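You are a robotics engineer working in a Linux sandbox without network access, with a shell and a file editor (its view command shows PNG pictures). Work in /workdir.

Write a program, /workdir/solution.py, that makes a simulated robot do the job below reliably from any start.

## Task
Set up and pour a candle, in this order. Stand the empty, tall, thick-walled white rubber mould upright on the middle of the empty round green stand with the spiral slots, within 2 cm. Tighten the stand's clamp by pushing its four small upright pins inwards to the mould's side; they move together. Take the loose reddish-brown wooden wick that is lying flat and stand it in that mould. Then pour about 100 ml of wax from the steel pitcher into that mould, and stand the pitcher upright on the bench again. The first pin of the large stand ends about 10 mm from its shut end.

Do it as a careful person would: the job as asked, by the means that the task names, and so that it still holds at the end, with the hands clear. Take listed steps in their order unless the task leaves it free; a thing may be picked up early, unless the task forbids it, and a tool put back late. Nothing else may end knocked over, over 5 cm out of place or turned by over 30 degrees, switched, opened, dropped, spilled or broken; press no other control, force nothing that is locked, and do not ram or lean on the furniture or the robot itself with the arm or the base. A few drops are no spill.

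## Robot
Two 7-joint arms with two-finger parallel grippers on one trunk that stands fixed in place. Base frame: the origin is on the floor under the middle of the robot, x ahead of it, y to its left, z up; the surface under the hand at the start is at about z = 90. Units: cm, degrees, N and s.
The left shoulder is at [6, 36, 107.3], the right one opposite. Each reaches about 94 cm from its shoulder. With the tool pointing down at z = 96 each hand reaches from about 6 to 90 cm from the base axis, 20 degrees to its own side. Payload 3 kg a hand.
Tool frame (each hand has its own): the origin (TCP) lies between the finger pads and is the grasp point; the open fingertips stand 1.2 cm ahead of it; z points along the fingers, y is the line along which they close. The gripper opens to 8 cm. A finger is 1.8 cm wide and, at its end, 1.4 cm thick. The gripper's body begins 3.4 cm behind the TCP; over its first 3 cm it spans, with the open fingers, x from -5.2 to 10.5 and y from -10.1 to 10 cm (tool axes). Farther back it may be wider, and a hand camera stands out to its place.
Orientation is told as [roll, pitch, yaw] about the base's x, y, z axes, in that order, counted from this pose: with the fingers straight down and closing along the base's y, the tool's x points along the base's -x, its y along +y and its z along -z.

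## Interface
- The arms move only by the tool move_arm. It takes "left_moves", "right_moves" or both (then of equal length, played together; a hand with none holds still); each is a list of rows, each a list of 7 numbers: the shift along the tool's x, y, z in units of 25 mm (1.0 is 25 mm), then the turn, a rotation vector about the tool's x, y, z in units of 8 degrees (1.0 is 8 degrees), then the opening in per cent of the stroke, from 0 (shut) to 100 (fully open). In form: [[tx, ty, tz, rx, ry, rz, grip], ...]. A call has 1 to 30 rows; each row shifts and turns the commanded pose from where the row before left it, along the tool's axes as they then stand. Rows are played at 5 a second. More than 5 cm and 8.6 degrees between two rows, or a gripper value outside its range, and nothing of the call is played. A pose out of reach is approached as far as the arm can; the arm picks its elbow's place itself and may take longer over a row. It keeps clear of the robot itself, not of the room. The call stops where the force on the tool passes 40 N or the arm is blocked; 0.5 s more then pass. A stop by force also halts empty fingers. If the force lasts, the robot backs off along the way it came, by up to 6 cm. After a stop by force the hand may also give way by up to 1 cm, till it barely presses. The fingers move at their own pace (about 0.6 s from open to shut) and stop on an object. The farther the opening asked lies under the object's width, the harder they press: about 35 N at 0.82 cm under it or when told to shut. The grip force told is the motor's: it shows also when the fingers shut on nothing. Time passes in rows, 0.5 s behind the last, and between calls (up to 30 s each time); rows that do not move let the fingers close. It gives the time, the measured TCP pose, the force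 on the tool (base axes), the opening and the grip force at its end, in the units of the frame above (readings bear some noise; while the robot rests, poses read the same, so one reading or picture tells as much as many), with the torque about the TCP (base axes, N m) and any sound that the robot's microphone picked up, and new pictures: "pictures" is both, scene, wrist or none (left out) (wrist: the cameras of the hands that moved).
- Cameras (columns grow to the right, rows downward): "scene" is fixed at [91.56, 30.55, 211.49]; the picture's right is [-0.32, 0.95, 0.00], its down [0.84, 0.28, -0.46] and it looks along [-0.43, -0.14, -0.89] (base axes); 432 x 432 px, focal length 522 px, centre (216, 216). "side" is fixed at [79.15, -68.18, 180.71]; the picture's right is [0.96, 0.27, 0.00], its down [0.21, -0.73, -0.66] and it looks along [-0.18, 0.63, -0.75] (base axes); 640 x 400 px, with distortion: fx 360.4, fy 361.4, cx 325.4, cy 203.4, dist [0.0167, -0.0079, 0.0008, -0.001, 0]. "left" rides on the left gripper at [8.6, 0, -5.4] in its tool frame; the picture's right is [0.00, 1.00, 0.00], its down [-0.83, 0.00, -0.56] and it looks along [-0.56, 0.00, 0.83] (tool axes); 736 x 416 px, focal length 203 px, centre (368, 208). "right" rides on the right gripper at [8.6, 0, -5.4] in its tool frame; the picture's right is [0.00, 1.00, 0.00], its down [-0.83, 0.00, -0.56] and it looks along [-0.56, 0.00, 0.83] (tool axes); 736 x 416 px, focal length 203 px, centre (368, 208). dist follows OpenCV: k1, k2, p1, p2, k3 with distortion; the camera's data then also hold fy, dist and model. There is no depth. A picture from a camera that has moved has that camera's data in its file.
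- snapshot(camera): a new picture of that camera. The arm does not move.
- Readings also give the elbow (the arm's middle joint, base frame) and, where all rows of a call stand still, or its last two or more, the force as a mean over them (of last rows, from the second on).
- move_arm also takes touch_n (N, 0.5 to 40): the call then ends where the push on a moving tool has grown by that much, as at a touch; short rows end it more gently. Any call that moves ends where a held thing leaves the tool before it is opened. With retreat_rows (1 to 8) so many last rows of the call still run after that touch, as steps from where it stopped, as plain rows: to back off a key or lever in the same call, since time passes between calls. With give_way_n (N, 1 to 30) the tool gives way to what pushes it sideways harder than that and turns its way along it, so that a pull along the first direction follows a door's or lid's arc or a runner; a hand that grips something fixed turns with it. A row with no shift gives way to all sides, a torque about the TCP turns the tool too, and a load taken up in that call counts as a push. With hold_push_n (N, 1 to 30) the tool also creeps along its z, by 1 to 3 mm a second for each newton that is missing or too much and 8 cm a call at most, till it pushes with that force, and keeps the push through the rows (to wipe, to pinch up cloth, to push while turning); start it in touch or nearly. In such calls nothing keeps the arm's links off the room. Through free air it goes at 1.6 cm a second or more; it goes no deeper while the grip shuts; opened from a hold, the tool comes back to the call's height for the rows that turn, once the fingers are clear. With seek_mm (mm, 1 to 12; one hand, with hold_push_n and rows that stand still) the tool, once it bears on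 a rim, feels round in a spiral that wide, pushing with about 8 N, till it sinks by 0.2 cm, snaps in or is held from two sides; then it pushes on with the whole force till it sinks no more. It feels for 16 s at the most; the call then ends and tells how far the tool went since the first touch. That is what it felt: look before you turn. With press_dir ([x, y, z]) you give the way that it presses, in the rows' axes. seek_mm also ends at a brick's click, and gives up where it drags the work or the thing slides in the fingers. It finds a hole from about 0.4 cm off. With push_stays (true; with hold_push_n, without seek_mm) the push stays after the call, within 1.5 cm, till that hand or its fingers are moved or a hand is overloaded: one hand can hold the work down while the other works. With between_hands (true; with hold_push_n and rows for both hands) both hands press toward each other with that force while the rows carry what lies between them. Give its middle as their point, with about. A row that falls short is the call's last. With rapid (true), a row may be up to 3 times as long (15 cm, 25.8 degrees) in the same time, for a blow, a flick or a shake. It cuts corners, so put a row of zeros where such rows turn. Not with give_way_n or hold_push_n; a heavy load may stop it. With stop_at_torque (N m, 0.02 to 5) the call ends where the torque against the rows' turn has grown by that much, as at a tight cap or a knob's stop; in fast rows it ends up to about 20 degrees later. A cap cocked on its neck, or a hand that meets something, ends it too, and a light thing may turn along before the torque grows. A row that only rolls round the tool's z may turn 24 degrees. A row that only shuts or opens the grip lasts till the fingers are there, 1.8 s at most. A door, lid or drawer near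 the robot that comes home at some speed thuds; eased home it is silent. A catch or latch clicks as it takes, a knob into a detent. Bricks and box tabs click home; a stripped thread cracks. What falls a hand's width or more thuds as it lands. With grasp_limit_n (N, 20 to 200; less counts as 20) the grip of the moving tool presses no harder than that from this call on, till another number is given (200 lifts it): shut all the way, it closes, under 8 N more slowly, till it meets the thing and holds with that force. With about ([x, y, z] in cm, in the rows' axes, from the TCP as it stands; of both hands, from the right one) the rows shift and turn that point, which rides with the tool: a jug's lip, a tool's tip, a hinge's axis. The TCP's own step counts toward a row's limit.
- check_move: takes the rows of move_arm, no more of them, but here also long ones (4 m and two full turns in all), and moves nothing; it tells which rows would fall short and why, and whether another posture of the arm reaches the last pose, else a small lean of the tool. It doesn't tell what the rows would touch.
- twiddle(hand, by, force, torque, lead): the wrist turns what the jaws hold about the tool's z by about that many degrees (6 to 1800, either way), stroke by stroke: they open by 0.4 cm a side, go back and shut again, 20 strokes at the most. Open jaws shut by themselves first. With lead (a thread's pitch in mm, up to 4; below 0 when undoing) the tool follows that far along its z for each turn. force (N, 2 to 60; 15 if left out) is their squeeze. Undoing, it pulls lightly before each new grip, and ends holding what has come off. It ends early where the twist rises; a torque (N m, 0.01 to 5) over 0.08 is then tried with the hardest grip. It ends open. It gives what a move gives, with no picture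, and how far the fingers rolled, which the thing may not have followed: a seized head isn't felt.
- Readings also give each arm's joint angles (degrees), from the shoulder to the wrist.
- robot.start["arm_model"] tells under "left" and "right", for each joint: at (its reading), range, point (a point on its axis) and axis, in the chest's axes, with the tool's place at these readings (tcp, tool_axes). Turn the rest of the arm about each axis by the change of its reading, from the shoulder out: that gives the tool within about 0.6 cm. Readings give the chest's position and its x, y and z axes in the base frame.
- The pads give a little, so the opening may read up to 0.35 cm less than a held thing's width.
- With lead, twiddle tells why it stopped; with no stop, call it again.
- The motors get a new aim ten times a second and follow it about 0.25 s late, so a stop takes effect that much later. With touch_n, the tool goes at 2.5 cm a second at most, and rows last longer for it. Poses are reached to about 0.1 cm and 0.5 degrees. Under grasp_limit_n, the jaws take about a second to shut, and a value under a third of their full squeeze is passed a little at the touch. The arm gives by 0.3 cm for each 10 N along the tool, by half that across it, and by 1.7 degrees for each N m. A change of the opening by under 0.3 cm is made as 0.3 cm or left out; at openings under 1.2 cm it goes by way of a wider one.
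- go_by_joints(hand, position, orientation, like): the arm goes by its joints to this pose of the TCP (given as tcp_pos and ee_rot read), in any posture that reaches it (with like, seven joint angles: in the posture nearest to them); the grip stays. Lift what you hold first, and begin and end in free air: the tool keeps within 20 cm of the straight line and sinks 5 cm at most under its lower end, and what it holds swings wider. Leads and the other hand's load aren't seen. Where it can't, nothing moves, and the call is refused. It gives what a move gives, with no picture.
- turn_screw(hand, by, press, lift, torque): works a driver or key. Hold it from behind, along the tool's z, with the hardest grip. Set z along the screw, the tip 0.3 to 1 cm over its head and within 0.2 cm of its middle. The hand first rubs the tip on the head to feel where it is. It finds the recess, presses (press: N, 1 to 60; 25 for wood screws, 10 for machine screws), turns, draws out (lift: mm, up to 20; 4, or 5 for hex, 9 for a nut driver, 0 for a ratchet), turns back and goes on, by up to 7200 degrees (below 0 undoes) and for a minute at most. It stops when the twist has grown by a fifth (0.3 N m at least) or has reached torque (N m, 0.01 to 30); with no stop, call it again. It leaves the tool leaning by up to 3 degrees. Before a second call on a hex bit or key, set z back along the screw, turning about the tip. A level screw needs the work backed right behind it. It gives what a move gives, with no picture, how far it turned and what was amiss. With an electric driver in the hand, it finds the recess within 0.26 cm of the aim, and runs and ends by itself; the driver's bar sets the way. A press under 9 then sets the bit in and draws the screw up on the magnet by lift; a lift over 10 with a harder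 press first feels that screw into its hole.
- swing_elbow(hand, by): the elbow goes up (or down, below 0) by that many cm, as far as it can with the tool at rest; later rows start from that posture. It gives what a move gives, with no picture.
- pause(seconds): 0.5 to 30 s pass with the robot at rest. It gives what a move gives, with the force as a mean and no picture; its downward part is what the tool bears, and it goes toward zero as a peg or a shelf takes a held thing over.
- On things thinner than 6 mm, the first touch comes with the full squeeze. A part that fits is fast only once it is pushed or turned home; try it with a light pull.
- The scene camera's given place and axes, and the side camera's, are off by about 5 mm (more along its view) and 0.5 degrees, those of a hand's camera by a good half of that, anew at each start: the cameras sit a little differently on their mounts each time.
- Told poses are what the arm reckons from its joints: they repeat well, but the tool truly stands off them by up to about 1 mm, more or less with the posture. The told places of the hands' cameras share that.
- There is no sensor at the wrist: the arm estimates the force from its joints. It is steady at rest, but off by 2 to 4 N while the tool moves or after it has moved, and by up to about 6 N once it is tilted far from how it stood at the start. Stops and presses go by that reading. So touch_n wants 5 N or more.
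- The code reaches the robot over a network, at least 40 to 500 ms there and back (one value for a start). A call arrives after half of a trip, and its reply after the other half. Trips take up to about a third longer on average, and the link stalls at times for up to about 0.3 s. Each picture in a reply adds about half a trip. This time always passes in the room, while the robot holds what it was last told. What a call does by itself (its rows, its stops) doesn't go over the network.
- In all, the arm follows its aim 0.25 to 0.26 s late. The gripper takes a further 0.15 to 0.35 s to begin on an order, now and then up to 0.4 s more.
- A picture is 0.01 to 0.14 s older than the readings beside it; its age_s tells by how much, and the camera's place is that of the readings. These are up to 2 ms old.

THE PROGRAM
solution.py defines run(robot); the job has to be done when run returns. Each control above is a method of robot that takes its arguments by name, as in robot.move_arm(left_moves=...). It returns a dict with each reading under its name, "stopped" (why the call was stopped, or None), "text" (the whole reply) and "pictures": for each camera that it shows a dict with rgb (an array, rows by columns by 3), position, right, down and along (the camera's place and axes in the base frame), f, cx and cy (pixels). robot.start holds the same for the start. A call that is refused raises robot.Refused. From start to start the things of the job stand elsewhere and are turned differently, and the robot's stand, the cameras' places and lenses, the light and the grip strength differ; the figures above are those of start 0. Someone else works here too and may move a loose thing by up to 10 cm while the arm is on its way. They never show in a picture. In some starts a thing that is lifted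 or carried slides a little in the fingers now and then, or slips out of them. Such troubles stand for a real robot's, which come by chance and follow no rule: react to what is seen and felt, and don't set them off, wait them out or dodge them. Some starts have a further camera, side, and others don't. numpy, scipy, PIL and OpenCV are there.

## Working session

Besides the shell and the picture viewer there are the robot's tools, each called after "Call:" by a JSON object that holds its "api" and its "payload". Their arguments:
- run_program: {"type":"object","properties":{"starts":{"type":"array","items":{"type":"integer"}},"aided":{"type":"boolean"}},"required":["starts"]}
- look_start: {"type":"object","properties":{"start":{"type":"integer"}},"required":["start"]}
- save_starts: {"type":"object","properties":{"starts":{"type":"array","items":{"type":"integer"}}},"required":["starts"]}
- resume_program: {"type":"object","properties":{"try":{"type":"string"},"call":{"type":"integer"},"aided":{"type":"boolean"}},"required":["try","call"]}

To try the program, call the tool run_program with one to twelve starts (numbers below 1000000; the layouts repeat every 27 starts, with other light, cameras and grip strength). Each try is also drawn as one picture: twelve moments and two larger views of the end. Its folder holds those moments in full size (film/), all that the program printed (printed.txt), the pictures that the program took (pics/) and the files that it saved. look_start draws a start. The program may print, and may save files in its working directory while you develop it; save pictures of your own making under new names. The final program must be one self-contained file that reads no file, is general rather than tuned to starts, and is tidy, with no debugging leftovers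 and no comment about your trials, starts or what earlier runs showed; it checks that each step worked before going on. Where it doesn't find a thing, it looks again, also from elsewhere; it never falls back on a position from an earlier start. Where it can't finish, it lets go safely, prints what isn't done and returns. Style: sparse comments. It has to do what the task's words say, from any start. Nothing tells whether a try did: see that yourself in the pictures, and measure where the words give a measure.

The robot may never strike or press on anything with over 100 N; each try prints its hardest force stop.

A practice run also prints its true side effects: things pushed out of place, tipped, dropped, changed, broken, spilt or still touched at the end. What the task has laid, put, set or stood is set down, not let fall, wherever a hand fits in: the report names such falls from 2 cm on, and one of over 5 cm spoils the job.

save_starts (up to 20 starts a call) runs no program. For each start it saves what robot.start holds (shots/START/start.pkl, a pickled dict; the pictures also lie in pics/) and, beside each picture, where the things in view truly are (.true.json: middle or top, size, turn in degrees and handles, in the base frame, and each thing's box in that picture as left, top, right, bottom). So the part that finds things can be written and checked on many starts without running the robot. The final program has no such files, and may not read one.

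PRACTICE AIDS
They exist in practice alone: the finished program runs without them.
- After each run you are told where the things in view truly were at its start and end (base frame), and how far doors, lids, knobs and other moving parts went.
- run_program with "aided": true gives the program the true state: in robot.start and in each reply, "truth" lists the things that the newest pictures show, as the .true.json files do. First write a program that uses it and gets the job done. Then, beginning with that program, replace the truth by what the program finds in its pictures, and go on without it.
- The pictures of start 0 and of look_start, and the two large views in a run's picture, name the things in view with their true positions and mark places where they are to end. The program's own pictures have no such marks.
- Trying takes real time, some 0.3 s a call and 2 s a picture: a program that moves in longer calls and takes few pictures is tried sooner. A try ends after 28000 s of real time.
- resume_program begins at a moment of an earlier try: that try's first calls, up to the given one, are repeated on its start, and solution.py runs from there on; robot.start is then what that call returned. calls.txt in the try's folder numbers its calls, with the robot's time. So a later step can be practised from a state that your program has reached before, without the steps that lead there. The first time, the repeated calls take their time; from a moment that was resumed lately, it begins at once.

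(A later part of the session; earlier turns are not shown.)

```bash
cd /workdir; cat dev/p1_core.py
```

```text
"""Set up and pour a candle: mould on the stand, clamp, wick, wax. Units: cm and degrees."""
import copy

import cv2
import numpy as np
from scipy.optimize import least_squares
from scipy.spatial.transform import Rotation

BENCH = 90.0
TRAVEL = 110.0
UP = np.array([0.0, 0.0, 1.0])

STAND_R, STAND_TOP, PIN_R, PIN_TOP = 6.85, BENCH + 1.5, 0.45, BENCH + 2.4
MOULD_R, MOULD_BORE, MOULD_H, MOULD_FLOOR = 4.3, 3.55, 7.0, 0.55
WICK_L, WICK_W, FOOT_W, FOOT_T = 12.7, 1.35, 1.9, 1.5
WICK_FLAT, WICK_ON_EDGE = (BENCH + 0.42, -3.0, 0.0), (BENCH + 0.8, -1.2, 90.0)
JUG_H, JUG_FOOT_R, JUG_RIM_R, JUG_SPOUT, JUG_HANDLE = 12.0, 4.7, 4.16, 5.96, 8.4
WAX_ML = 100.0

MOULD_GRIP = (3.88, 5.0)
JUG_GRIP, JUG_LIFT = (6.25, 9.1), 3.2

# How far a thing is expected to stray from its pose: three shifts, three turns.
HELD_WICK_PLAY, STANDING_WICK_PLAY = (0.5, 0.05, 0.5, 0.7, 6.0, 0.7), (0.7, 0.7, 0.03, 8.0, 8.0, 8.0)
HELD_JUG_PLAY, STANDING_JUG_PLAY = (0.2, 0.15, 0.8, 1.5, 3.0, 1.5), (0.6, 0.6, 0.2, 1.0, 1.0, 3.0)

# Where each search begins and where the hands meet, counted from the stand.
MOULD_AREA, WICK_AREA, JUG_AREA = np.array([[2.0, -22.0, 0.0], [-6.0, -12.0, 0.0], [-8.0, 28.0, 0.0]])
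HANDOVER = np.array([-4.0, -19.0, 0.0])
LOOKOUTS = [(np.array([x, y, 0.0]), height, yaw) for x, y, height, yaw in (
    (1, 6, 28, 0), (-8, 0, 26, 0), (0, 14, 30, 60), (6, -4, 26, 0), (-10, 12, 32, -40))]
WICK_LOOKOUTS = [(np.array([x, y, 0.0]), yaw, lean) for x, y, yaw, lean in (
    (-4, -24, 90, 0), (-10, -8, 0, 0), (6, -18, -50, 45), (2, 2, -30, 25), (-10, -28, 45, 0))]

CAMERA_AT = np.array([8.6, 0.0, -5.4])
CAMERA_AXES = np.array([[0.0, 1.0, 0.0], [-0.827, 0.0, -0.5622], [-0.5622, 0.0, 0.827]]).T
HAND_BOXES = np.array([[[-3.5, -10.2, -11.0], [3.5, 10.2, -3.4]],
                       [[-5.2, -3.0, -9.0], [10.5, 3.0, -3.4]],
                       [[-5.5, -5.5, -26.0], [5.5, 5.5, -9.0]]])


class Trouble(Exception):
    """One attempt at a step went wrong; the step may be tried again."""


class Unfinished(Exception):
    """The job can't go on."""


def turn(axis, degrees):
    return Rotation.from_euler(axis, degrees, degrees=True).as_matrix()


def tool(yaw, lean=0.0):
    """Fingers down at this yaw; a positive lean brings the camera over the fingertips."""
    return turn("z", yaw) @ turn("y", lean) @ np.diag([-1.0, 1.0, -1.0])


def heading(degrees):
    return np.array([np.cos(np.radians(degrees)), np.sin(np.radians(degrees)), 0.0])


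def bearing(v):
    return float(np.degrees(np.arctan2(v[1], v[0])))


def wrap(degrees, low=-180.0):
    return (degrees - low) % 360.0 + low


def level(point, z):
    return np.array([point[0], point[1], z], float)


def apart(a, b):
    return float(np.hypot(a[0] - b[0], a[1] - b[1]))


def angle_between(A, B):
    return float(np.degrees(Rotation.from_matrix(A.T @ B).magnitude()))


def hand_clearance(p, R, obstacles, opening):
    """Least distance from the hand at this pose to a cloud of points."""
    half = opening / 2.0
    fingers = [[[-1.0, -half - 1.6, -0.5], [1.0, half + 1.6, 1.2]], [[-1.0, -half - 2.9, -3.4], [1.0, half + 2.9, -0.5]]]
    boxes = np.concatenate([HAND_BOXES, fingers])
    local = ((obstacles - p) @ R)[:, None]
    outside = np.maximum(np.maximum(boxes[:, 0] - local, local - boxes[:, 1]), 0.0)
    return float(np.linalg.norm(outside, axis=2).min())


class Arm:
    def __init__(self, robot, name):
        self.robot, self.name = robot, name
        self.side, self.least_yaw = (1.0, -250.0) if name == "left" else (-1.0, -100.0)
        self.read(robot.start)
        self.aim = (self.p, self.R)
        self.grip = float(np.clip(self.width / 8.0 * 100.0, 0.0, 100.0))
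        self.mount = np.zeros(6)

    def read(self, reply):
        self.p = np.array(reply[self.name + "_tcp_pos"], float)
        self.R = turn("xyz", reply[self.name + "_ee_rot"]) @ tool(0.0)
        self.width = float(reply[self.name + "_grip_width"])

    def yaw(self):
        return wrap(bearing(self.R[:, 1]) - 90.0, self.least_yaw)

    def rows(self, way, step, spin):
        p, R = self.aim
        rows = []
        for q, Q in way:
            swing = Rotation.from_matrix(R.T @ Q).as_rotvec()
            n = int(np.ceil(max(np.linalg.norm(q - p) / step, np.degrees(np.linalg.norm(swing)) / spin, 1.0)))
            for _ in range(n):
                rows.append([*(R.T @ (q - p) / n / 2.5), *(np.degrees(swing) / n / 8.0), self.grip])
                R = R @ Rotation.from_rotvec(swing / n).as_matrix()
            p = q
        return np.array(rows).tolist()

    def reaches(self, way):
        rows = self.rows(way, 40.0, 60.0)
        return "fall short" not in self.robot.check_move(**{self.name + "_moves": rows[:30]})["text"]

    def follow(self, way, step=3.5, spin=8.0, touch=None, **options):
        """Moves through the poses. Returns True if a touch, where one is allowed, ended the move."""
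        rows = self.rows(way, step, spin)
        if touch:
            options["touch_n"] = touch
        stopped = None
        while rows and not stopped:
            reply = self.robot.move_arm(**{self.name + "_moves": rows[:30]}, **options)
            rows, stopped = rows[30:], reply["stopped"]
            self.read(reply)
        p, R = way[-1]
        if stopped or np.linalg.norm(self.p - p) > 0.6 or angle_between(self.R, R) > 2.5:
            self.aim = (self.p, self.R)
            if stopped and touch:
                return True
            raise Trouble(f"the {self.name} arm stopped short ({stopped or 'out of reach'})")
        # Rows count from the commanded pose, so a part of the tracking error is fed back into it.
        drift = Rotation.from_matrix(R.T @ self.R).as_rotvec()
        self.aim = (p + 0.3 * (self.p - p), R @ Rotation.from_rotvec(0.3 * drift).as_matrix())
        return False

    def go(self, p, R=None, **options):
        return self.follow([(p, self.aim[1] if R is None else R)], **options)

    def reach_in(self, p, R, step=2.0):
        if self.go(p, R, step=step, touch=8):
            raise Trouble(f"the {self.name} hand met something on its way")

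    def set_down(self, p, R, opening):
        """Carries the load across, lowers it till it rests at about this pose, lets go and rises."""
        self.go(level(p, max(self.p[2], p[2] + 3.0)), R, step=2.0, spin=6.0)
        self.go(p - 0.5 * UP, step=0.5, touch=6)
        self.jaws(opening)
        self.go(self.p + 7.0 * UP, step=2.0)

    def route(self, p, yaw, lean=0.0):
        """Poses that lead up to the travel height, across, and down to the given pose."""
        yaw = wrap(yaw, self.least_yaw)
        if apart(p, self.p) < 3.0 and angle_between(self.R, tool(yaw, lean)) < 12.0:
            return [(p, tool(yaw, lean))]
        start, end = level(self.p, max(self.p[2], TRAVEL)), level(p, max(p[2], TRAVEL))
        way = [(start, self.aim[1])]
        first = self.yaw()
        parts = int(np.ceil(abs(yaw - first) / 60.0))
        for i in range(1, parts):
            way.append((start + (end - start) * i / parts, tool(first + (yaw - first) * i / parts)))
        return way + [(end, tool(yaw, lean)), (p, tool(yaw, lean))]

    def travel(self, p, yaw, lean=0.0, opening=None):
        if opening is not None:
            self.grip = opening / 8.0 * 100.0
        self.follow(self.route(p, yaw, lean))

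    def jaws(self, opening, force=200):
        self.grip = opening / 8.0 * 100.0
        for _ in range(3):
            before = self.width
            row = [0.0] * 6 + [self.grip]
            self.read(self.robot.move_arm(**{self.name + "_moves": [row]}, grasp_limit_n=force))
            if abs(self.width - before) < 0.05 or abs(self.width - opening) < 0.2:
                break
        return self.width

    def look(self):
        return View(self.robot.snapshot(camera=self.name)["pictures"][self.name], self.p, self.R, self.width, self.mount)
```

```bash
cd /workdir; cat dev/p4_task.py
```

```text
def rise(wick):
    return float(np.degrees(np.arcsin(wick[1][2, 0])))


def wick_point(wick, from_foot):
    return wick[0] + wick[1][:, 0] * (from_foot - WICK_L / 2.0)


def in_frame(p, R, wick):
    return R.T @ (wick[0] - p), R.T @ wick[1]


def in_room(p, R, wick):
    return p + R @ wick[0], R @ wick[1]


def tip_grip(wick, closing):
    """Pose of a hand that points down the wick and has its tip between the pads."""
    z = -wick[1][:, 0]
    x = np.cross(closing, z) / np.linalg.norm(np.cross(closing, z))
    return wick_point(wick, WICK_L - 0.8), np.column_stack([x, np.cross(z, x), z])


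def mould_grip(base, yaw):
    """Pose of a hand that has the mould's wall between its fingers."""
    return base - MOULD_GRIP[0] * heading(yaw + 90.0) + MOULD_GRIP[1] * UP, tool(yaw)


def jug_grip(foot, spout, side=90.0):
    """Pose of a hand with one finger inside the pitcher and the other behind its handle."""
    return foot - JUG_GRIP[0] * heading(spout) + JUG_GRIP[1] * UP, tool(spout + side)


def pouring(lip, tilt, slid):
    """Pose of that hand when the lip is at this point and the pitcher tips towards the robot."""
    axes = turn("z", 180.0) @ turn("y", tilt)
    return lip + axes @ [-JUG_GRIP[0] - JUG_SPOUT + 0.2, 0.0, JUG_GRIP[1] + slid - JUG_H], axes @ tool(90.0)


class Job:
    def __init__(self, robot):
        self.robot = robot
        self.left, self.right = Arm(robot, "left"), Arm(robot, "right")
        self.stand = self.pin_bearing = self.mould = self.wick = self.jug = self.empty = None
        self.mishaps, self.wick_disturbed = 0, False
        self.ml, self.tilt = 0.0, 45.0

    def search(self, arm, name, find, middle):
        """Looks for a thing round this point, from one place after another."""
        for shift, height, yaw in LOOKOUTS:
            place = (level(middle + shift * np.array([1.0, arm.side, 0.0]), BENCH + height), -arm.side * yaw, 15.0)
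            if arm.reaches(arm.route(*place)):
                arm.travel(*place, opening=8.0)
                found = find([arm.look()], middle, 24.0)
                if found is not None:
                    return found
        raise Unfinished(f"the {name} was not found")

    @staticmethod
    def approach(arm, thing, hover, find_again, opening):
        """Hovers over a loose thing until a fresh look finds it under the hand."""
        for _ in range(6):
            arm.travel(*hover(thing), opening=opening)
            thing = find_again(arm.look(), thing)
            if thing is None:
                raise Trouble("the thing is no longer where it was")
            p, yaw = hover(thing)[:2]
            if apart(p, arm.p) < 0.35 and abs(wrap(yaw - arm.yaw())) < 4.0:
                return thing
        raise Trouble("the hand could not be lined up")

    def park_left(self):
        self.left.travel(level(self.stand + [-2.0, 32.0, 0.0], BENCH + 30.0), 0.0, 15.0, opening=8.0)

    def watch(self, back, height, lean):
        """Points the right camera at the stand from its side."""
        self.right.travel(level(self.stand + [0.0, -back, 0.0], BENCH + height), -90.0, lean, opening=8.0)

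    def measure_setup(self, view):
        """Updates where the mould on the stand and the stand itself are; returns the mould's offset."""
        mould = find_mould([view], self.stand, 14.0, (STAND_TOP,), 0.45)
        stand = None if mould is None else find_stand([view.without(mould_solid(mould))], mould, 10.0)
        if stand is None:
            raise Trouble("the mould is not seen on the stand")
        self.mould, self.stand = mould, stand
        return mould - stand

    def look_round(self):
        self.left.travel(np.array([53.0, 36.0, BENCH + 30.0]), 0.0, 15.0, opening=8.0)
        self.stand = self.search(self.right, "stand", find_stand, np.array([55.0, -2.0, BENCH]))
        self.park_left()
        self.jug = find_jug([self.left.look()], self.stand + JUG_AREA, 26.0)
        self.right.travel(level(self.stand, BENCH + 22.0) - tool(-90.0, 25.0) @ CAMERA_AT, -90.0, 25.0)
        view = self.right.look()
        stand = find_stand([view], self.stand, 14.0)
        if stand is None:
            raise Trouble("the stand is not seen from above")
        self.stand, self.pin_bearing = stand, wrap(find_pins(view, stand) + 45.0) % 90.0 - 135.0

    def find_loose_mould(self, views, middle, half):
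        base = find_mould(views, middle, half, (BENCH,), 0.5)
        if base is None or apart(base, self.stand) < STAND_R + MOULD_R:
            base = find_mould(views, middle, half, (BENCH, STAND_TOP, PIN_TOP), 0.5)
        return base

    def place_mould(self):
        arm = self.right

        def wrist(base):
            """The hand's long side points where there is room: at the robot, or on the stand to the right."""
            return 0.0 if apart(base, self.stand) < STAND_R or self.mishaps % 3 == 2 else -88.0

        def hover(base):
            return mould_grip(base + 7.5 * UP, wrist(base))[0], wrist(base)

        base = self.search(arm, "mould", self.find_loose_mould, self.stand + MOULD_AREA)
        for allowed in (0.12, 0.14, 0.5):
            base = self.approach(arm, base, hover, lambda view, base: self.find_loose_mould([view], base, 15.0), 3.6)
            grip = mould_grip(base, wrist(base))
            arm.reach_in(*grip)
            foot, score = held_upright(mould_edges, arm.look(), base)
            if score < 0.3 or apart(foot, base) > 0.8:
                raise Trouble("the mould's wall is not between the fingers")
            try:
                arm.jaws(0.0)
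                self.carry_mould()
            except Trouble:
                if arm.width > 0.4:
                    arm.set_down(*grip, 3.2)
                raise
            offset = self.measure_setup(arm.look())
            DEBUG.append(("offset", r2(offset)))
            if np.abs(offset).max() < allowed:
                return
            base = self.mould
        raise Trouble("the mould is not on the middle of the stand")

    def held_mould(self, resting=False):
        """Foot of the mould in the right hand; over the stand, also updates where that is."""
        arm = self.right
        view = arm.look()
        foot, score = held_upright(mould_edges, view, arm.p + arm.R @ [0.0, MOULD_GRIP[0] - 0.06, MOULD_GRIP[1]])
        if not 0.4 < arm.width < 1.4 or score < 0.3:
            raise Trouble("the mould is not upright in the hand")
        if apart(foot, self.stand) < 3.0:
            stand = find_stand([view.without(mould_solid(foot))], self.stand, 15.0)
            if stand is None:
                raise Trouble("the stand is no longer where it was")
            self.stand = stand
        return fit_level(mould_edges, level(foot, STAND_TOP), [view]) if resting and foot[2] < STAND_TOP + 0.3 else foot

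    def carry_mould(self):
        arm, high = self.right, PIN_TOP + 1.9
        arm.go(level(arm.p, high + MOULD_GRIP[1]), step=1.5)
        foot = self.held_mould()
        for _ in range(3):
            z = arm.p[2] + high - foot[2]
            arm.follow([(level(arm.p, z), arm.aim[1]), (level(mould_grip(self.stand, 0.0)[0], z), tool(0.0))], step=2.5)
            foot = self.held_mould()
            if apart(foot, self.stand) < 0.7:
                break
        else:
            raise Trouble("the mould could not be brought over the stand")
        for _ in range(3):
            arm.go(arm.aim[0] + self.stand + 0.7 * UP - foot, step=1.0)
            foot = self.held_mould()
            if apart(foot, self.stand) < 0.1:
                break
        for last in (False, False, True):
            arm.go(arm.aim[0] + self.stand - 0.6 * UP - foot, step=0.3, touch=6)
            foot = self.held_mould(resting=True)
            DEBUG.append(("resting", r2(foot - self.stand)))
            if last or apart(foot, self.stand) < 0.07:
                break
            arm.go(arm.aim[0] + 0.6 * UP)
            arm.go(arm.aim[0] + self.stand - foot)
            foot = self.stand + 0.5 * UP
        arm.jaws(3.2)
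        arm.go(arm.p + 6.0 * UP, step=2.0)

    def tighten_clamp(self):
        arm, out = self.right, heading(self.pin_bearing)

        def station(radius, height):
            return level(self.stand + radius * out, BENCH + height), tool(self.pin_bearing, 52.0)

        def pin_gap():
            view = arm.look()
            if np.linalg.norm(self.measure_setup(view)) > 1.5:
                raise Unfinished("the mould has left the middle of the stand")
            pin = find_pin(view, self.stand, self.pin_bearing)
            if pin is None:
                raise Trouble("the pin is not seen")
            DEBUG.append(("pin gap", r2(apart(pin, self.stand) - MOULD_R - PIN_R), r2(self.mould - self.stand)))
            return apart(pin, self.stand) - MOULD_R - PIN_R, (pin - self.stand) @ heading(self.pin_bearing + 90.0)

        arm.travel(station(11.0, 12.0)[0], self.pin_bearing, 52.0, opening=0.0)
        gap, aside = pin_gap()
        for push in range(3):
            aside = aside * heading(self.pin_bearing + 90.0)
            arm.reach_in(station(8.0, 3.3)[0] + aside, station(8.0, 3.3)[1])
            arm.go(station(5.55 - 0.15 * push, 3.2)[0] + aside, step=0.4, touch=10 + 3 * push)
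            arm.follow([station(8.3, 4.0), station(11.0, 12.0)], step=2.0)
            gap, aside = pin_gap()
            if gap < 0.1 + 0.08 * push:
                return
        raise Trouble("the pins have not come up to the mould")

    def obstacles(self):
        """Points on the stand, the mould and the pitcher."""
        rings = [self.mould + circle(r, z) for r, z in ((STAND_R, 0.0), (MOULD_R + 0.9, 0.9), (2.0, MOULD_H))]
        rings += [self.mould + circle(MOULD_R, z) for z in np.linspace(0.0, MOULD_H, 8)]
        if self.jug is not None:
            foot, spout = self.jug
            rings += [foot + circle(JUG_FOOT_R, z) for z in np.linspace(0.0, JUG_H, 7)]
            rings += [np.linspace(foot + 4.0 * UP, foot + JUG_H * UP, 5) + r * heading(spout) for r in (-JUG_HANDLE, JUG_SPOUT)]
        return np.concatenate(rings)

    def past_mould(self, view):
        return view.without(mould_solid(self.mould), self.mould + circle(MOULD_BORE, MOULD_H))

    def locate_wick(self):
        """The wick's pose, and its height, rise and roll if it lies on the bench."""
        arm, middle = self.right, self.stand + WICK_AREA
        if not self.wick_disturbed:
            arm.travel(level(middle + [0.0, -8.0, 0.0], BENCH + 20.0), 90.0, opening=8.0)
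            wick = find_wick([arm.look()], middle, 18.0, WICK_FLAT)
            if wick is not None:
                return wick, WICK_FLAT
        views = [self.left.look()]
        for i, (shift, yaw, lean) in enumerate(WICK_LOOKOUTS):
            place = (level(self.stand + shift, BENCH + 22.0), yaw, lean)
            if arm.reaches(arm.route(*place)):
                arm.travel(*place, opening=8.0)
                views.append(arm.look())
            wick = find_wick([self.past_mould(view) for view in views], middle, 24.0) if i >= 2 else None
            if wick is not None:
                roll = np.degrees(np.arctan2(wick[1][2, 1], wick[1][2, 2]))
                if abs(rise(wick)) > 8.0 or wick[0][2] > BENCH + 1.2:
                    return wick, None
                return wick, WICK_FLAT if abs(wrap(2.0 * roll)) < 90.0 else WICK_ON_EDGE
        raise Unfinished("the wick was not found")

    def side_grip(self, wick):
        """Place, yaw and lean of the right hand for a grip near the wick's foot, or None if there is no room."""
        yaw, lean = bearing(wick[1][:, 0]), -rise(wick) * (abs(rise(wick)) > 8.0)
        R = tool(yaw, lean)
        for from_foot in (2.5, 1.9, 3.3):
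            p = wick_point(wick, from_foot) - 0.75 * R[:, 2]
            p = level(p, max(p[2], BENCH + 1.35))
            if wrap(yaw, self.right.least_yaw) < 230.0 and hand_clearance(p, R, self.obstacles(), 3.4) > 0.4:
                return p, yaw, lean
        return None

    def drag_wick(self, wick):
        """Draws the wick into the open with the shut fingertips."""
        arm, obstacles = self.right, self.obstacles()
        options = []
        for from_foot in np.arange(2.2, WICK_L - 0.5, 1.0):
            spot = wick_point(wick, from_foot)
            goal = self.stand + WICK_AREA if apart(spot, self.mould) > 17.0 else None
            pull = heading(bearing(spot - self.mould if goal is None else goal - spot))
            twist = np.clip(wrap(90.0 - bearing(wick[1][:, 0])), -50.0, 50.0)
            for yaw in np.arange(-90.0, 200.0, 15.0):
                for lean in (0.0, 25.0, 45.0):
                    R = tool(yaw, lean)
                    p = spot + (1.2 * np.cos(np.radians(lean)) + 0.9 * np.sin(np.radians(lean))) * UP - 1.2 * level(R[:, 2], 0.0)
                    way = [(p + 6.0 * pull * u, turn("z", twist * u) @ R) for u in (0.0, 0.5, 1.0)]
                    room = min(hand_clearance(q, Q, obstacles, 0.0) for q, Q in way)
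                    if room > 0.4 and -90.0 <= yaw + twist <= 225.0:
                        cost = lean / 25.0 + 0.2 * abs(from_foot - 4.5) + abs(yaw - 45.0) / 150.0 - min(room, 2.0)
                        options.append((cost, yaw, lean, way))
        for _, yaw, lean, way in sorted(options, key=lambda option: option[0])[:8]:
            above = way[0][0] + 9.0 * UP
            if arm.reaches(arm.route(above, yaw, lean) + way):
                arm.travel(above, yaw, lean, opening=0.0)
                arm.reach_in(way[0][0] + 1.0 * UP, way[0][1])
                arm.go(way[0][0] - 0.8 * UP, step=0.2, touch=5)
                arm.follow([(level(q, arm.p[2] - 0.03), Q) for q, Q in way[1:]], step=0.6, spin=5.0)
                arm.go(arm.p + 9.0 * UP, step=2.0)
                return
        raise Unfinished("the wick lies where the hand can't get at it")

    def hand_over(self, wick):
        """The right hand lifts the lying wick and the left takes its tip. Returns its pose in the left hand."""
        right, left = self.right, self.left
        p, yaw, lean = self.side_grip(wick)
        held = in_frame(p, tool(yaw, lean), wick)
        right.reach_in(p + 1.5 * UP, tool(yaw, lean))
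        right.go(p, step=0.5, touch=6)
        right.jaws(0.0, force=20)
        offer = level(self.stand + HANDOVER, BENCH + 13.0), tool(90.0, -50.0)
        try:
            right.go(right.p + 3.5 * UP, step=1.5)
            high = max(right.p[2] + 3.0, offer[0][2])
            turned = wrap(yaw, right.least_yaw)
            right.follow([(level(right.p, high), right.aim[1]),
                          (level((right.p + offer[0]) / 2.0, high), tool((turned + 90.0) / 2.0, -20.0)), offer], step=2.5)
            if right.width < 0.03:
                raise Trouble("the wick is not in the right hand")
            q, Q = tip_grip(in_room(right.p, right.R, held), right.R[:, 2])
            left.grip = 40.0
            left.follow(left.route(q - 10.0 * Q[:, 2], 0.0)[:-1] + [(q - 10.0 * Q[:, 2], Q), (q - 3.5 * Q[:, 2], Q)])
            held = track(wick_scores, [right.look(), left.look()], right.p, right.R, held, HELD_WICK_PLAY)
            if held is None:
                raise Trouble("the wick is not seen in the right hand")
            wick = in_room(right.p, right.R, held)
            left.reach_in(*tip_grip(wick, right.R[:, 2]), step=1.0)
        except Trouble:
            if left.grip < 100.0:
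                left.go(left.p - 8.0 * left.R[:, 2])
                self.park_left()
            if right.width > 0.03:
                right.set_down(level(self.stand + HANDOVER + [0.0, 3.0, 0.0], BENCH + 1.35), tool(90.0), 3.4)
            raise
        left.jaws(0.0, force=20)
        right.jaws(3.6)
        back = right.p - 6.0 * right.R[:, 2]
        right.follow([(back, right.aim[1]), (back + [0.0, -10.0, 3.0], right.aim[1])], step=2.5)
        return in_frame(left.p, left.R, wick)

    def take_by_tip(self, wick):
        """The left hand takes a standing or leaning wick. Returns its pose in that hand."""
        left = self.left
        self.right.travel(level(self.stand + [-4.0, -42.0, 0.0], TRAVEL), self.right.yaw())
        normal = wick[1][:, 2]
        p, R = tip_grip(wick, normal * np.sign(normal @ heading(60.0)))
        left.grip = 40.0
        left.follow(left.route(p - 6.0 * R[:, 2], bearing(R[:, 1]) - 90.0)[:-1] + [(p - 6.0 * R[:, 2], R)])
        left.reach_in(p, R, step=1.0)
        left.jaws(0.0, force=20)
        return in_frame(left.p, left.R, wick)

    def take_wick(self):
        for _ in range(5):
            wick, lying = self.locate_wick()
            if rise(wick) > 35.0:
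                self.wick_disturbed = True
                return self.take_by_tip(wick)
            if lying and self.side_grip(wick):
                def hover(wick):
                    return level(wick_point(wick, 2.5), BENCH + 9.0), bearing(wick[1][:, 0])

                wick = self.approach(self.right, wick, hover,
                                     lambda view, wick: find_wick([self.past_mould(view)], wick[0], 18.0, lying), 3.4)
            self.wick_disturbed = True
            grip = self.side_grip(wick)
            if grip and rise(wick) > -35.0:
                if not lying:
                    self.right.travel(grip[0] + 8.0 * UP, *grip[1:], opening=3.4)
                return self.hand_over(wick)
            self.drag_wick(wick)
        raise Unfinished("the wick could not be brought into the open")

    def stand_wick(self):
        left = self.left
        self.park_left()
        held = self.take_wick()
        floor = self.mould + MOULD_FLOOR * UP

        def upright(foot):
            """The left hand's pose that stands the held wick on this point."""
            along = tool(0.0) @ held[1][:, 0]
            R = Rotation.align_vectors([UP], [along])[0].as_matrix() @ tool(0.0)
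            return foot - R @ wick_point(held, 0.0), R

        try:
            over = upright(self.mould + (MOULD_H + 1.8) * UP)
            left.follow([(level(left.p, max(left.p[2] + 2.0, over[0][2])), left.aim[1]),
                         (level(left.p, over[0][2]), over[1]), over], step=2.5, spin=6.0)
            self.right.travel(level(self.stand + [0.0, -31.0, 0.0], TRAVEL), -90.0, 65.0, opening=8.0)
            self.watch(20.0, 19.0, 65.0)
            views = [left.look(), self.right.look()]
            seen = track(wick_scores, views, left.p, left.R, held, HELD_WICK_PLAY)
            if seen is None:
                raise Trouble("the wick is not in the left hand")
            held = seen
            left.go(*upright(self.mould + (MOULD_H + 1.5) * UP))
            left.reach_in(*upright(floor + 1.5 * UP))
        except Trouble:
            left.go(level(left.p, max(left.p[2], TRAVEL + 2.0)))
            self.right.travel(level(self.stand + [-4.0, -42.0, 0.0], TRAVEL), self.right.yaw())
            left.set_down(*upright(level(self.stand + HANDOVER + [0.0, 4.0, 0.0], BENCH)), 2.4)
            raise
        left.go(*upright(floor - 0.3 * UP), step=0.3, touch=5)
        wick = in_frame(floor, np.eye(3), in_room(*upright(floor), held))
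        left.jaws(2.4)
        left.go(left.p + 8.0 * UP, step=2.0)
        views = [self.past_mould(arm.look()) for arm in (left, self.right)]
        wick = track(wick_scores, views, floor, np.eye(3), wick, STANDING_WICK_PLAY)
        if wick is None or rise(wick) < 82.0:
            raise Trouble("the wick does not stand in the mould")
        self.wick = in_room(floor, np.eye(3), wick)

    def take_jug(self):
        """Lifts the pitcher, after turning it if the wrist can't take it as it stands."""
        arm = self.left

        def side(jug):
            return 90.0 if -235.0 < wrap(jug[1] + 90.0, arm.least_yaw) < 88.0 else -90.0

        def hover(jug):
            return level(jug_grip(*jug)[0], BENCH + JUG_H + 6.0), jug[1] + side(jug)

        jug = self.search(arm, "pitcher", find_jug, self.stand + JUG_AREA)
        for _ in range(3):
            jug = self.approach(arm, jug, hover, lambda view, jug: find_jug([view], jug[0], 17.0), 6.8)
            foot, spout = self.jug = jug
            p, R = jug_grip(foot, spout, side(jug))
            arm.reach_in(p, R)
            seen = track(jug_scores, [arm.look()], foot, turn("z", spout), (np.zeros(3), np.eye(3)), STANDING_JUG_PLAY)
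            if seen is None or np.linalg.norm(seen[0]) > 1.3:
                raise Trouble("the pitcher is not between the fingers")
            try:
                if not 3.8 < arm.jaws(0.0) < 5.2:
                    raise Trouble("the fingers missed the pitcher's handle")
                arm.go(p + JUG_LIFT * UP, step=1.0)
                if side(jug) == 90.0:
                    return jug
                arm.follow([jug_grip(foot + JUG_LIFT * UP, spout - turned, -90.0) for turned in (35.0, 70.0)], step=1.5, spin=6.0)
            except Trouble:
                self.release_jug()
                raise
            self.release_jug()
            jug = foot, spout - 70.0
        raise Trouble("the pitcher could not be turned")

    def release_jug(self):
        """Stands the pitcher on the bench if it is in the hand, and takes the fingers out of it."""
        arm = self.left
        if arm.width > 3.8:
            arm.go(level(arm.p, BENCH + JUG_GRIP[1] - 0.8), step=0.5, touch=8)
        arm.jaws(6.8 if arm.width > 3.8 else 4.0)
        arm.go(level(arm.p, BENCH + JUG_H + 6.0), step=2.0)

    def jug_slide(self):
        """How far the pitcher has slid down in the fingers."""
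        arm = self.left
        held = np.array([0.0, -JUG_GRIP[0], JUG_GRIP[1]]), tool(90.0).T
        seen = track(jug_scores, [arm.look()], arm.p, arm.R, held, HELD_JUG_PLAY)
        if not 3.8 < arm.width < 5.2 or seen is None or seen[0][2] > held[0][2] + 1.2 or angle_between(seen[1], held[1]) > 10.0:
            raise Trouble("the pitcher is not firmly in the hand")
        return max(seen[0][2] - held[0][2] - 0.35, 0.0)

    def carry_jug(self, angle, radius):
        """Carries the upright pitcher round the stand to this place, and turns its spout to the robot."""
        arm = self.left
        yaw = arm.yaw()
        start = arm.p + JUG_GRIP[0] * heading(yaw - 90.0) - self.mould
        first, near = wrap(bearing(start), -90.0), np.hypot(*start[:2])
        way = []
        for u in np.linspace(0.0, 1.0, 9)[1:]:
            foot = self.mould + (near + (radius - near) * u) * heading(first + (angle - first) * u)
            way.append(jug_grip(level(foot, BENCH + JUG_LIFT), yaw - 90.0 - (90.0 + yaw) * u))
        arm.follow(way, step=1.5, spin=6.0)
        return level(foot, BENCH)

    def fill(self, lip, slid):
        """Tips the pitcher on in small steps while the other camera reads the level."""
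        arm = self.left
        if self.empty is None:
            self.empty = self.right.look()
        for _ in range(3):
            arm.go(*pouring(lip, self.tilt, slid), step=1.5, spin=2.0)
            while self.tilt < 100.0:
                before, self.ml = self.ml, wax_in(self.right.look(), self.empty, self.mould)
                gain = self.ml - before
                DEBUG.append(("wax", self.tilt, round(self.ml)))
                if self.ml + 0.7 * gain > WAX_ML - 1.0 or gain < -30.0:
                    break
                if self.ml > 30.0 and gain > max((WAX_ML - self.ml) / 4.0, 2.5):
                    self.robot.pause(seconds=0.8)
                else:
                    self.tilt += 1.5 if self.ml < 30.0 else 1.0 if self.ml < 60.0 else 0.5
                    arm.go(*pouring(lip, self.tilt, slid), spin=1.0)
            arm.go(*pouring(lip, 33.0, slid), step=1.5, spin=4.0)
            self.ml = wax_in(self.right.look(), self.empty, self.mould)
            DEBUG.append(("wax at rest", round(self.ml)))
            if self.ml > WAX_ML - 7.0:
                return
            self.tilt -= 1.0
        raise Unfinished(f"only {self.ml:.0f} ml are seen in the mould")

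    def pour(self):
        arm = self.left
        self.park_left()
        self.watch(13.5, 10.5, 58.0)
        mould = find_mould([self.right.look()], self.mould, 14.0, (STAND_TOP,), 0.35)
        if mould is None:
            raise Trouble("the mould is not seen on the stand")
        if apart(mould, self.mould) > 0.4:
            self.mould = mould
        origin = self.take_jug()[0] - self.mould
        way = []
        try:
            self.jug_slide()
            if self.ml <= WAX_ML - 7.0:
                self.carry_jug(55.0, 15.0)
                slid = self.jug_slide()
                beyond = np.clip(wick_point(self.wick, WICK_L)[0] - self.mould[0], 0.0, 0.8)
                lip = self.mould + [1.25 + beyond, 1.0, MOULD_H + 5.5]
                way = [arm.aim, pouring(self.mould + [3.5, 6.0, MOULD_H + 7.0], 20.0, slid), pouring(lip, 33.0, slid)]
                arm.follow(way[1:], step=1.0, spin=4.0)
                self.fill(lip, slid)
        finally:
            try:
                if arm.width > 3.8:
                    while way and angle_between(way[-1][1], way[0][1]) > angle_between(arm.R, way[0][1]) + 3.0:
                        way.pop()
                    if way:
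                        arm.follow(way[::-1], step=1.0, spin=4.0)
                    rest = self.carry_jug(np.clip(bearing(origin), 100.0, 122.0), np.clip(np.hypot(*origin[:2]), 19.0, 26.0))
            finally:
                self.release_jug()
        jug = find_jug([arm.look()], rest, 15.0)
        if jug is None or apart(jug[0], rest) > 3.0:
            raise Trouble("the pitcher is not seen upright in its place")

    def check_result(self):
        self.park_left()
        self.watch(20.0, 19.0, 65.0)
        view = self.right.look()
        floor = self.mould + MOULD_FLOOR * UP
        wick = track(wick_scores, [self.past_mould(view)], floor, np.eye(3),
                          in_frame(floor, np.eye(3), self.wick), STANDING_WICK_PLAY)
        if wick is None or rise(wick) < 75.0:
            raise Unfinished("the wick no longer stands upright")

    def withdraw(self):
        """Lifts both hands clear of the work."""
        for arm in (self.left, self.right):
            try:
                if arm.grip == 0.0 and arm.p[2] < TRAVEL - 5.0:
                    arm.jaws(3.2)
                arm.go(level(arm.p, max(arm.p[2], TRAVEL + 2.0)), step=2.0)
            except Trouble as trouble:
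                print(trouble)

    def attempt(self, step):
        for self.mishaps in range(5):
            try:
                return step()
            except (Trouble, self.robot.Refused) as trouble:
                print(f"Trying again: {trouble}")
                self.withdraw()
        raise Unfinished("it went wrong five times")


def run(robot):
    job = Job(robot)
    for arm in (job.left, job.right):
        arm.mount = calibrate(arm.look())
    steps = [("finding the stand", job.look_round), ("setting the mould on the stand", job.place_mould),
             ("tightening the clamp", job.tighten_clamp), ("standing the wick in the mould", job.stand_wick),
             ("pouring and putting the pitcher back", job.pour), ("the last check", job.check_result)]
    for i, (_, step) in enumerate(steps):
        try:
            job.attempt(step)
        except Unfinished as reason:
            job.withdraw()
            print(f"Stopped, because {reason}. Not done: {'; '.join(name for name, _ in steps[i:])}.")
            return
    print(f"Done; about {job.ml:.0f} ml poured.")
```

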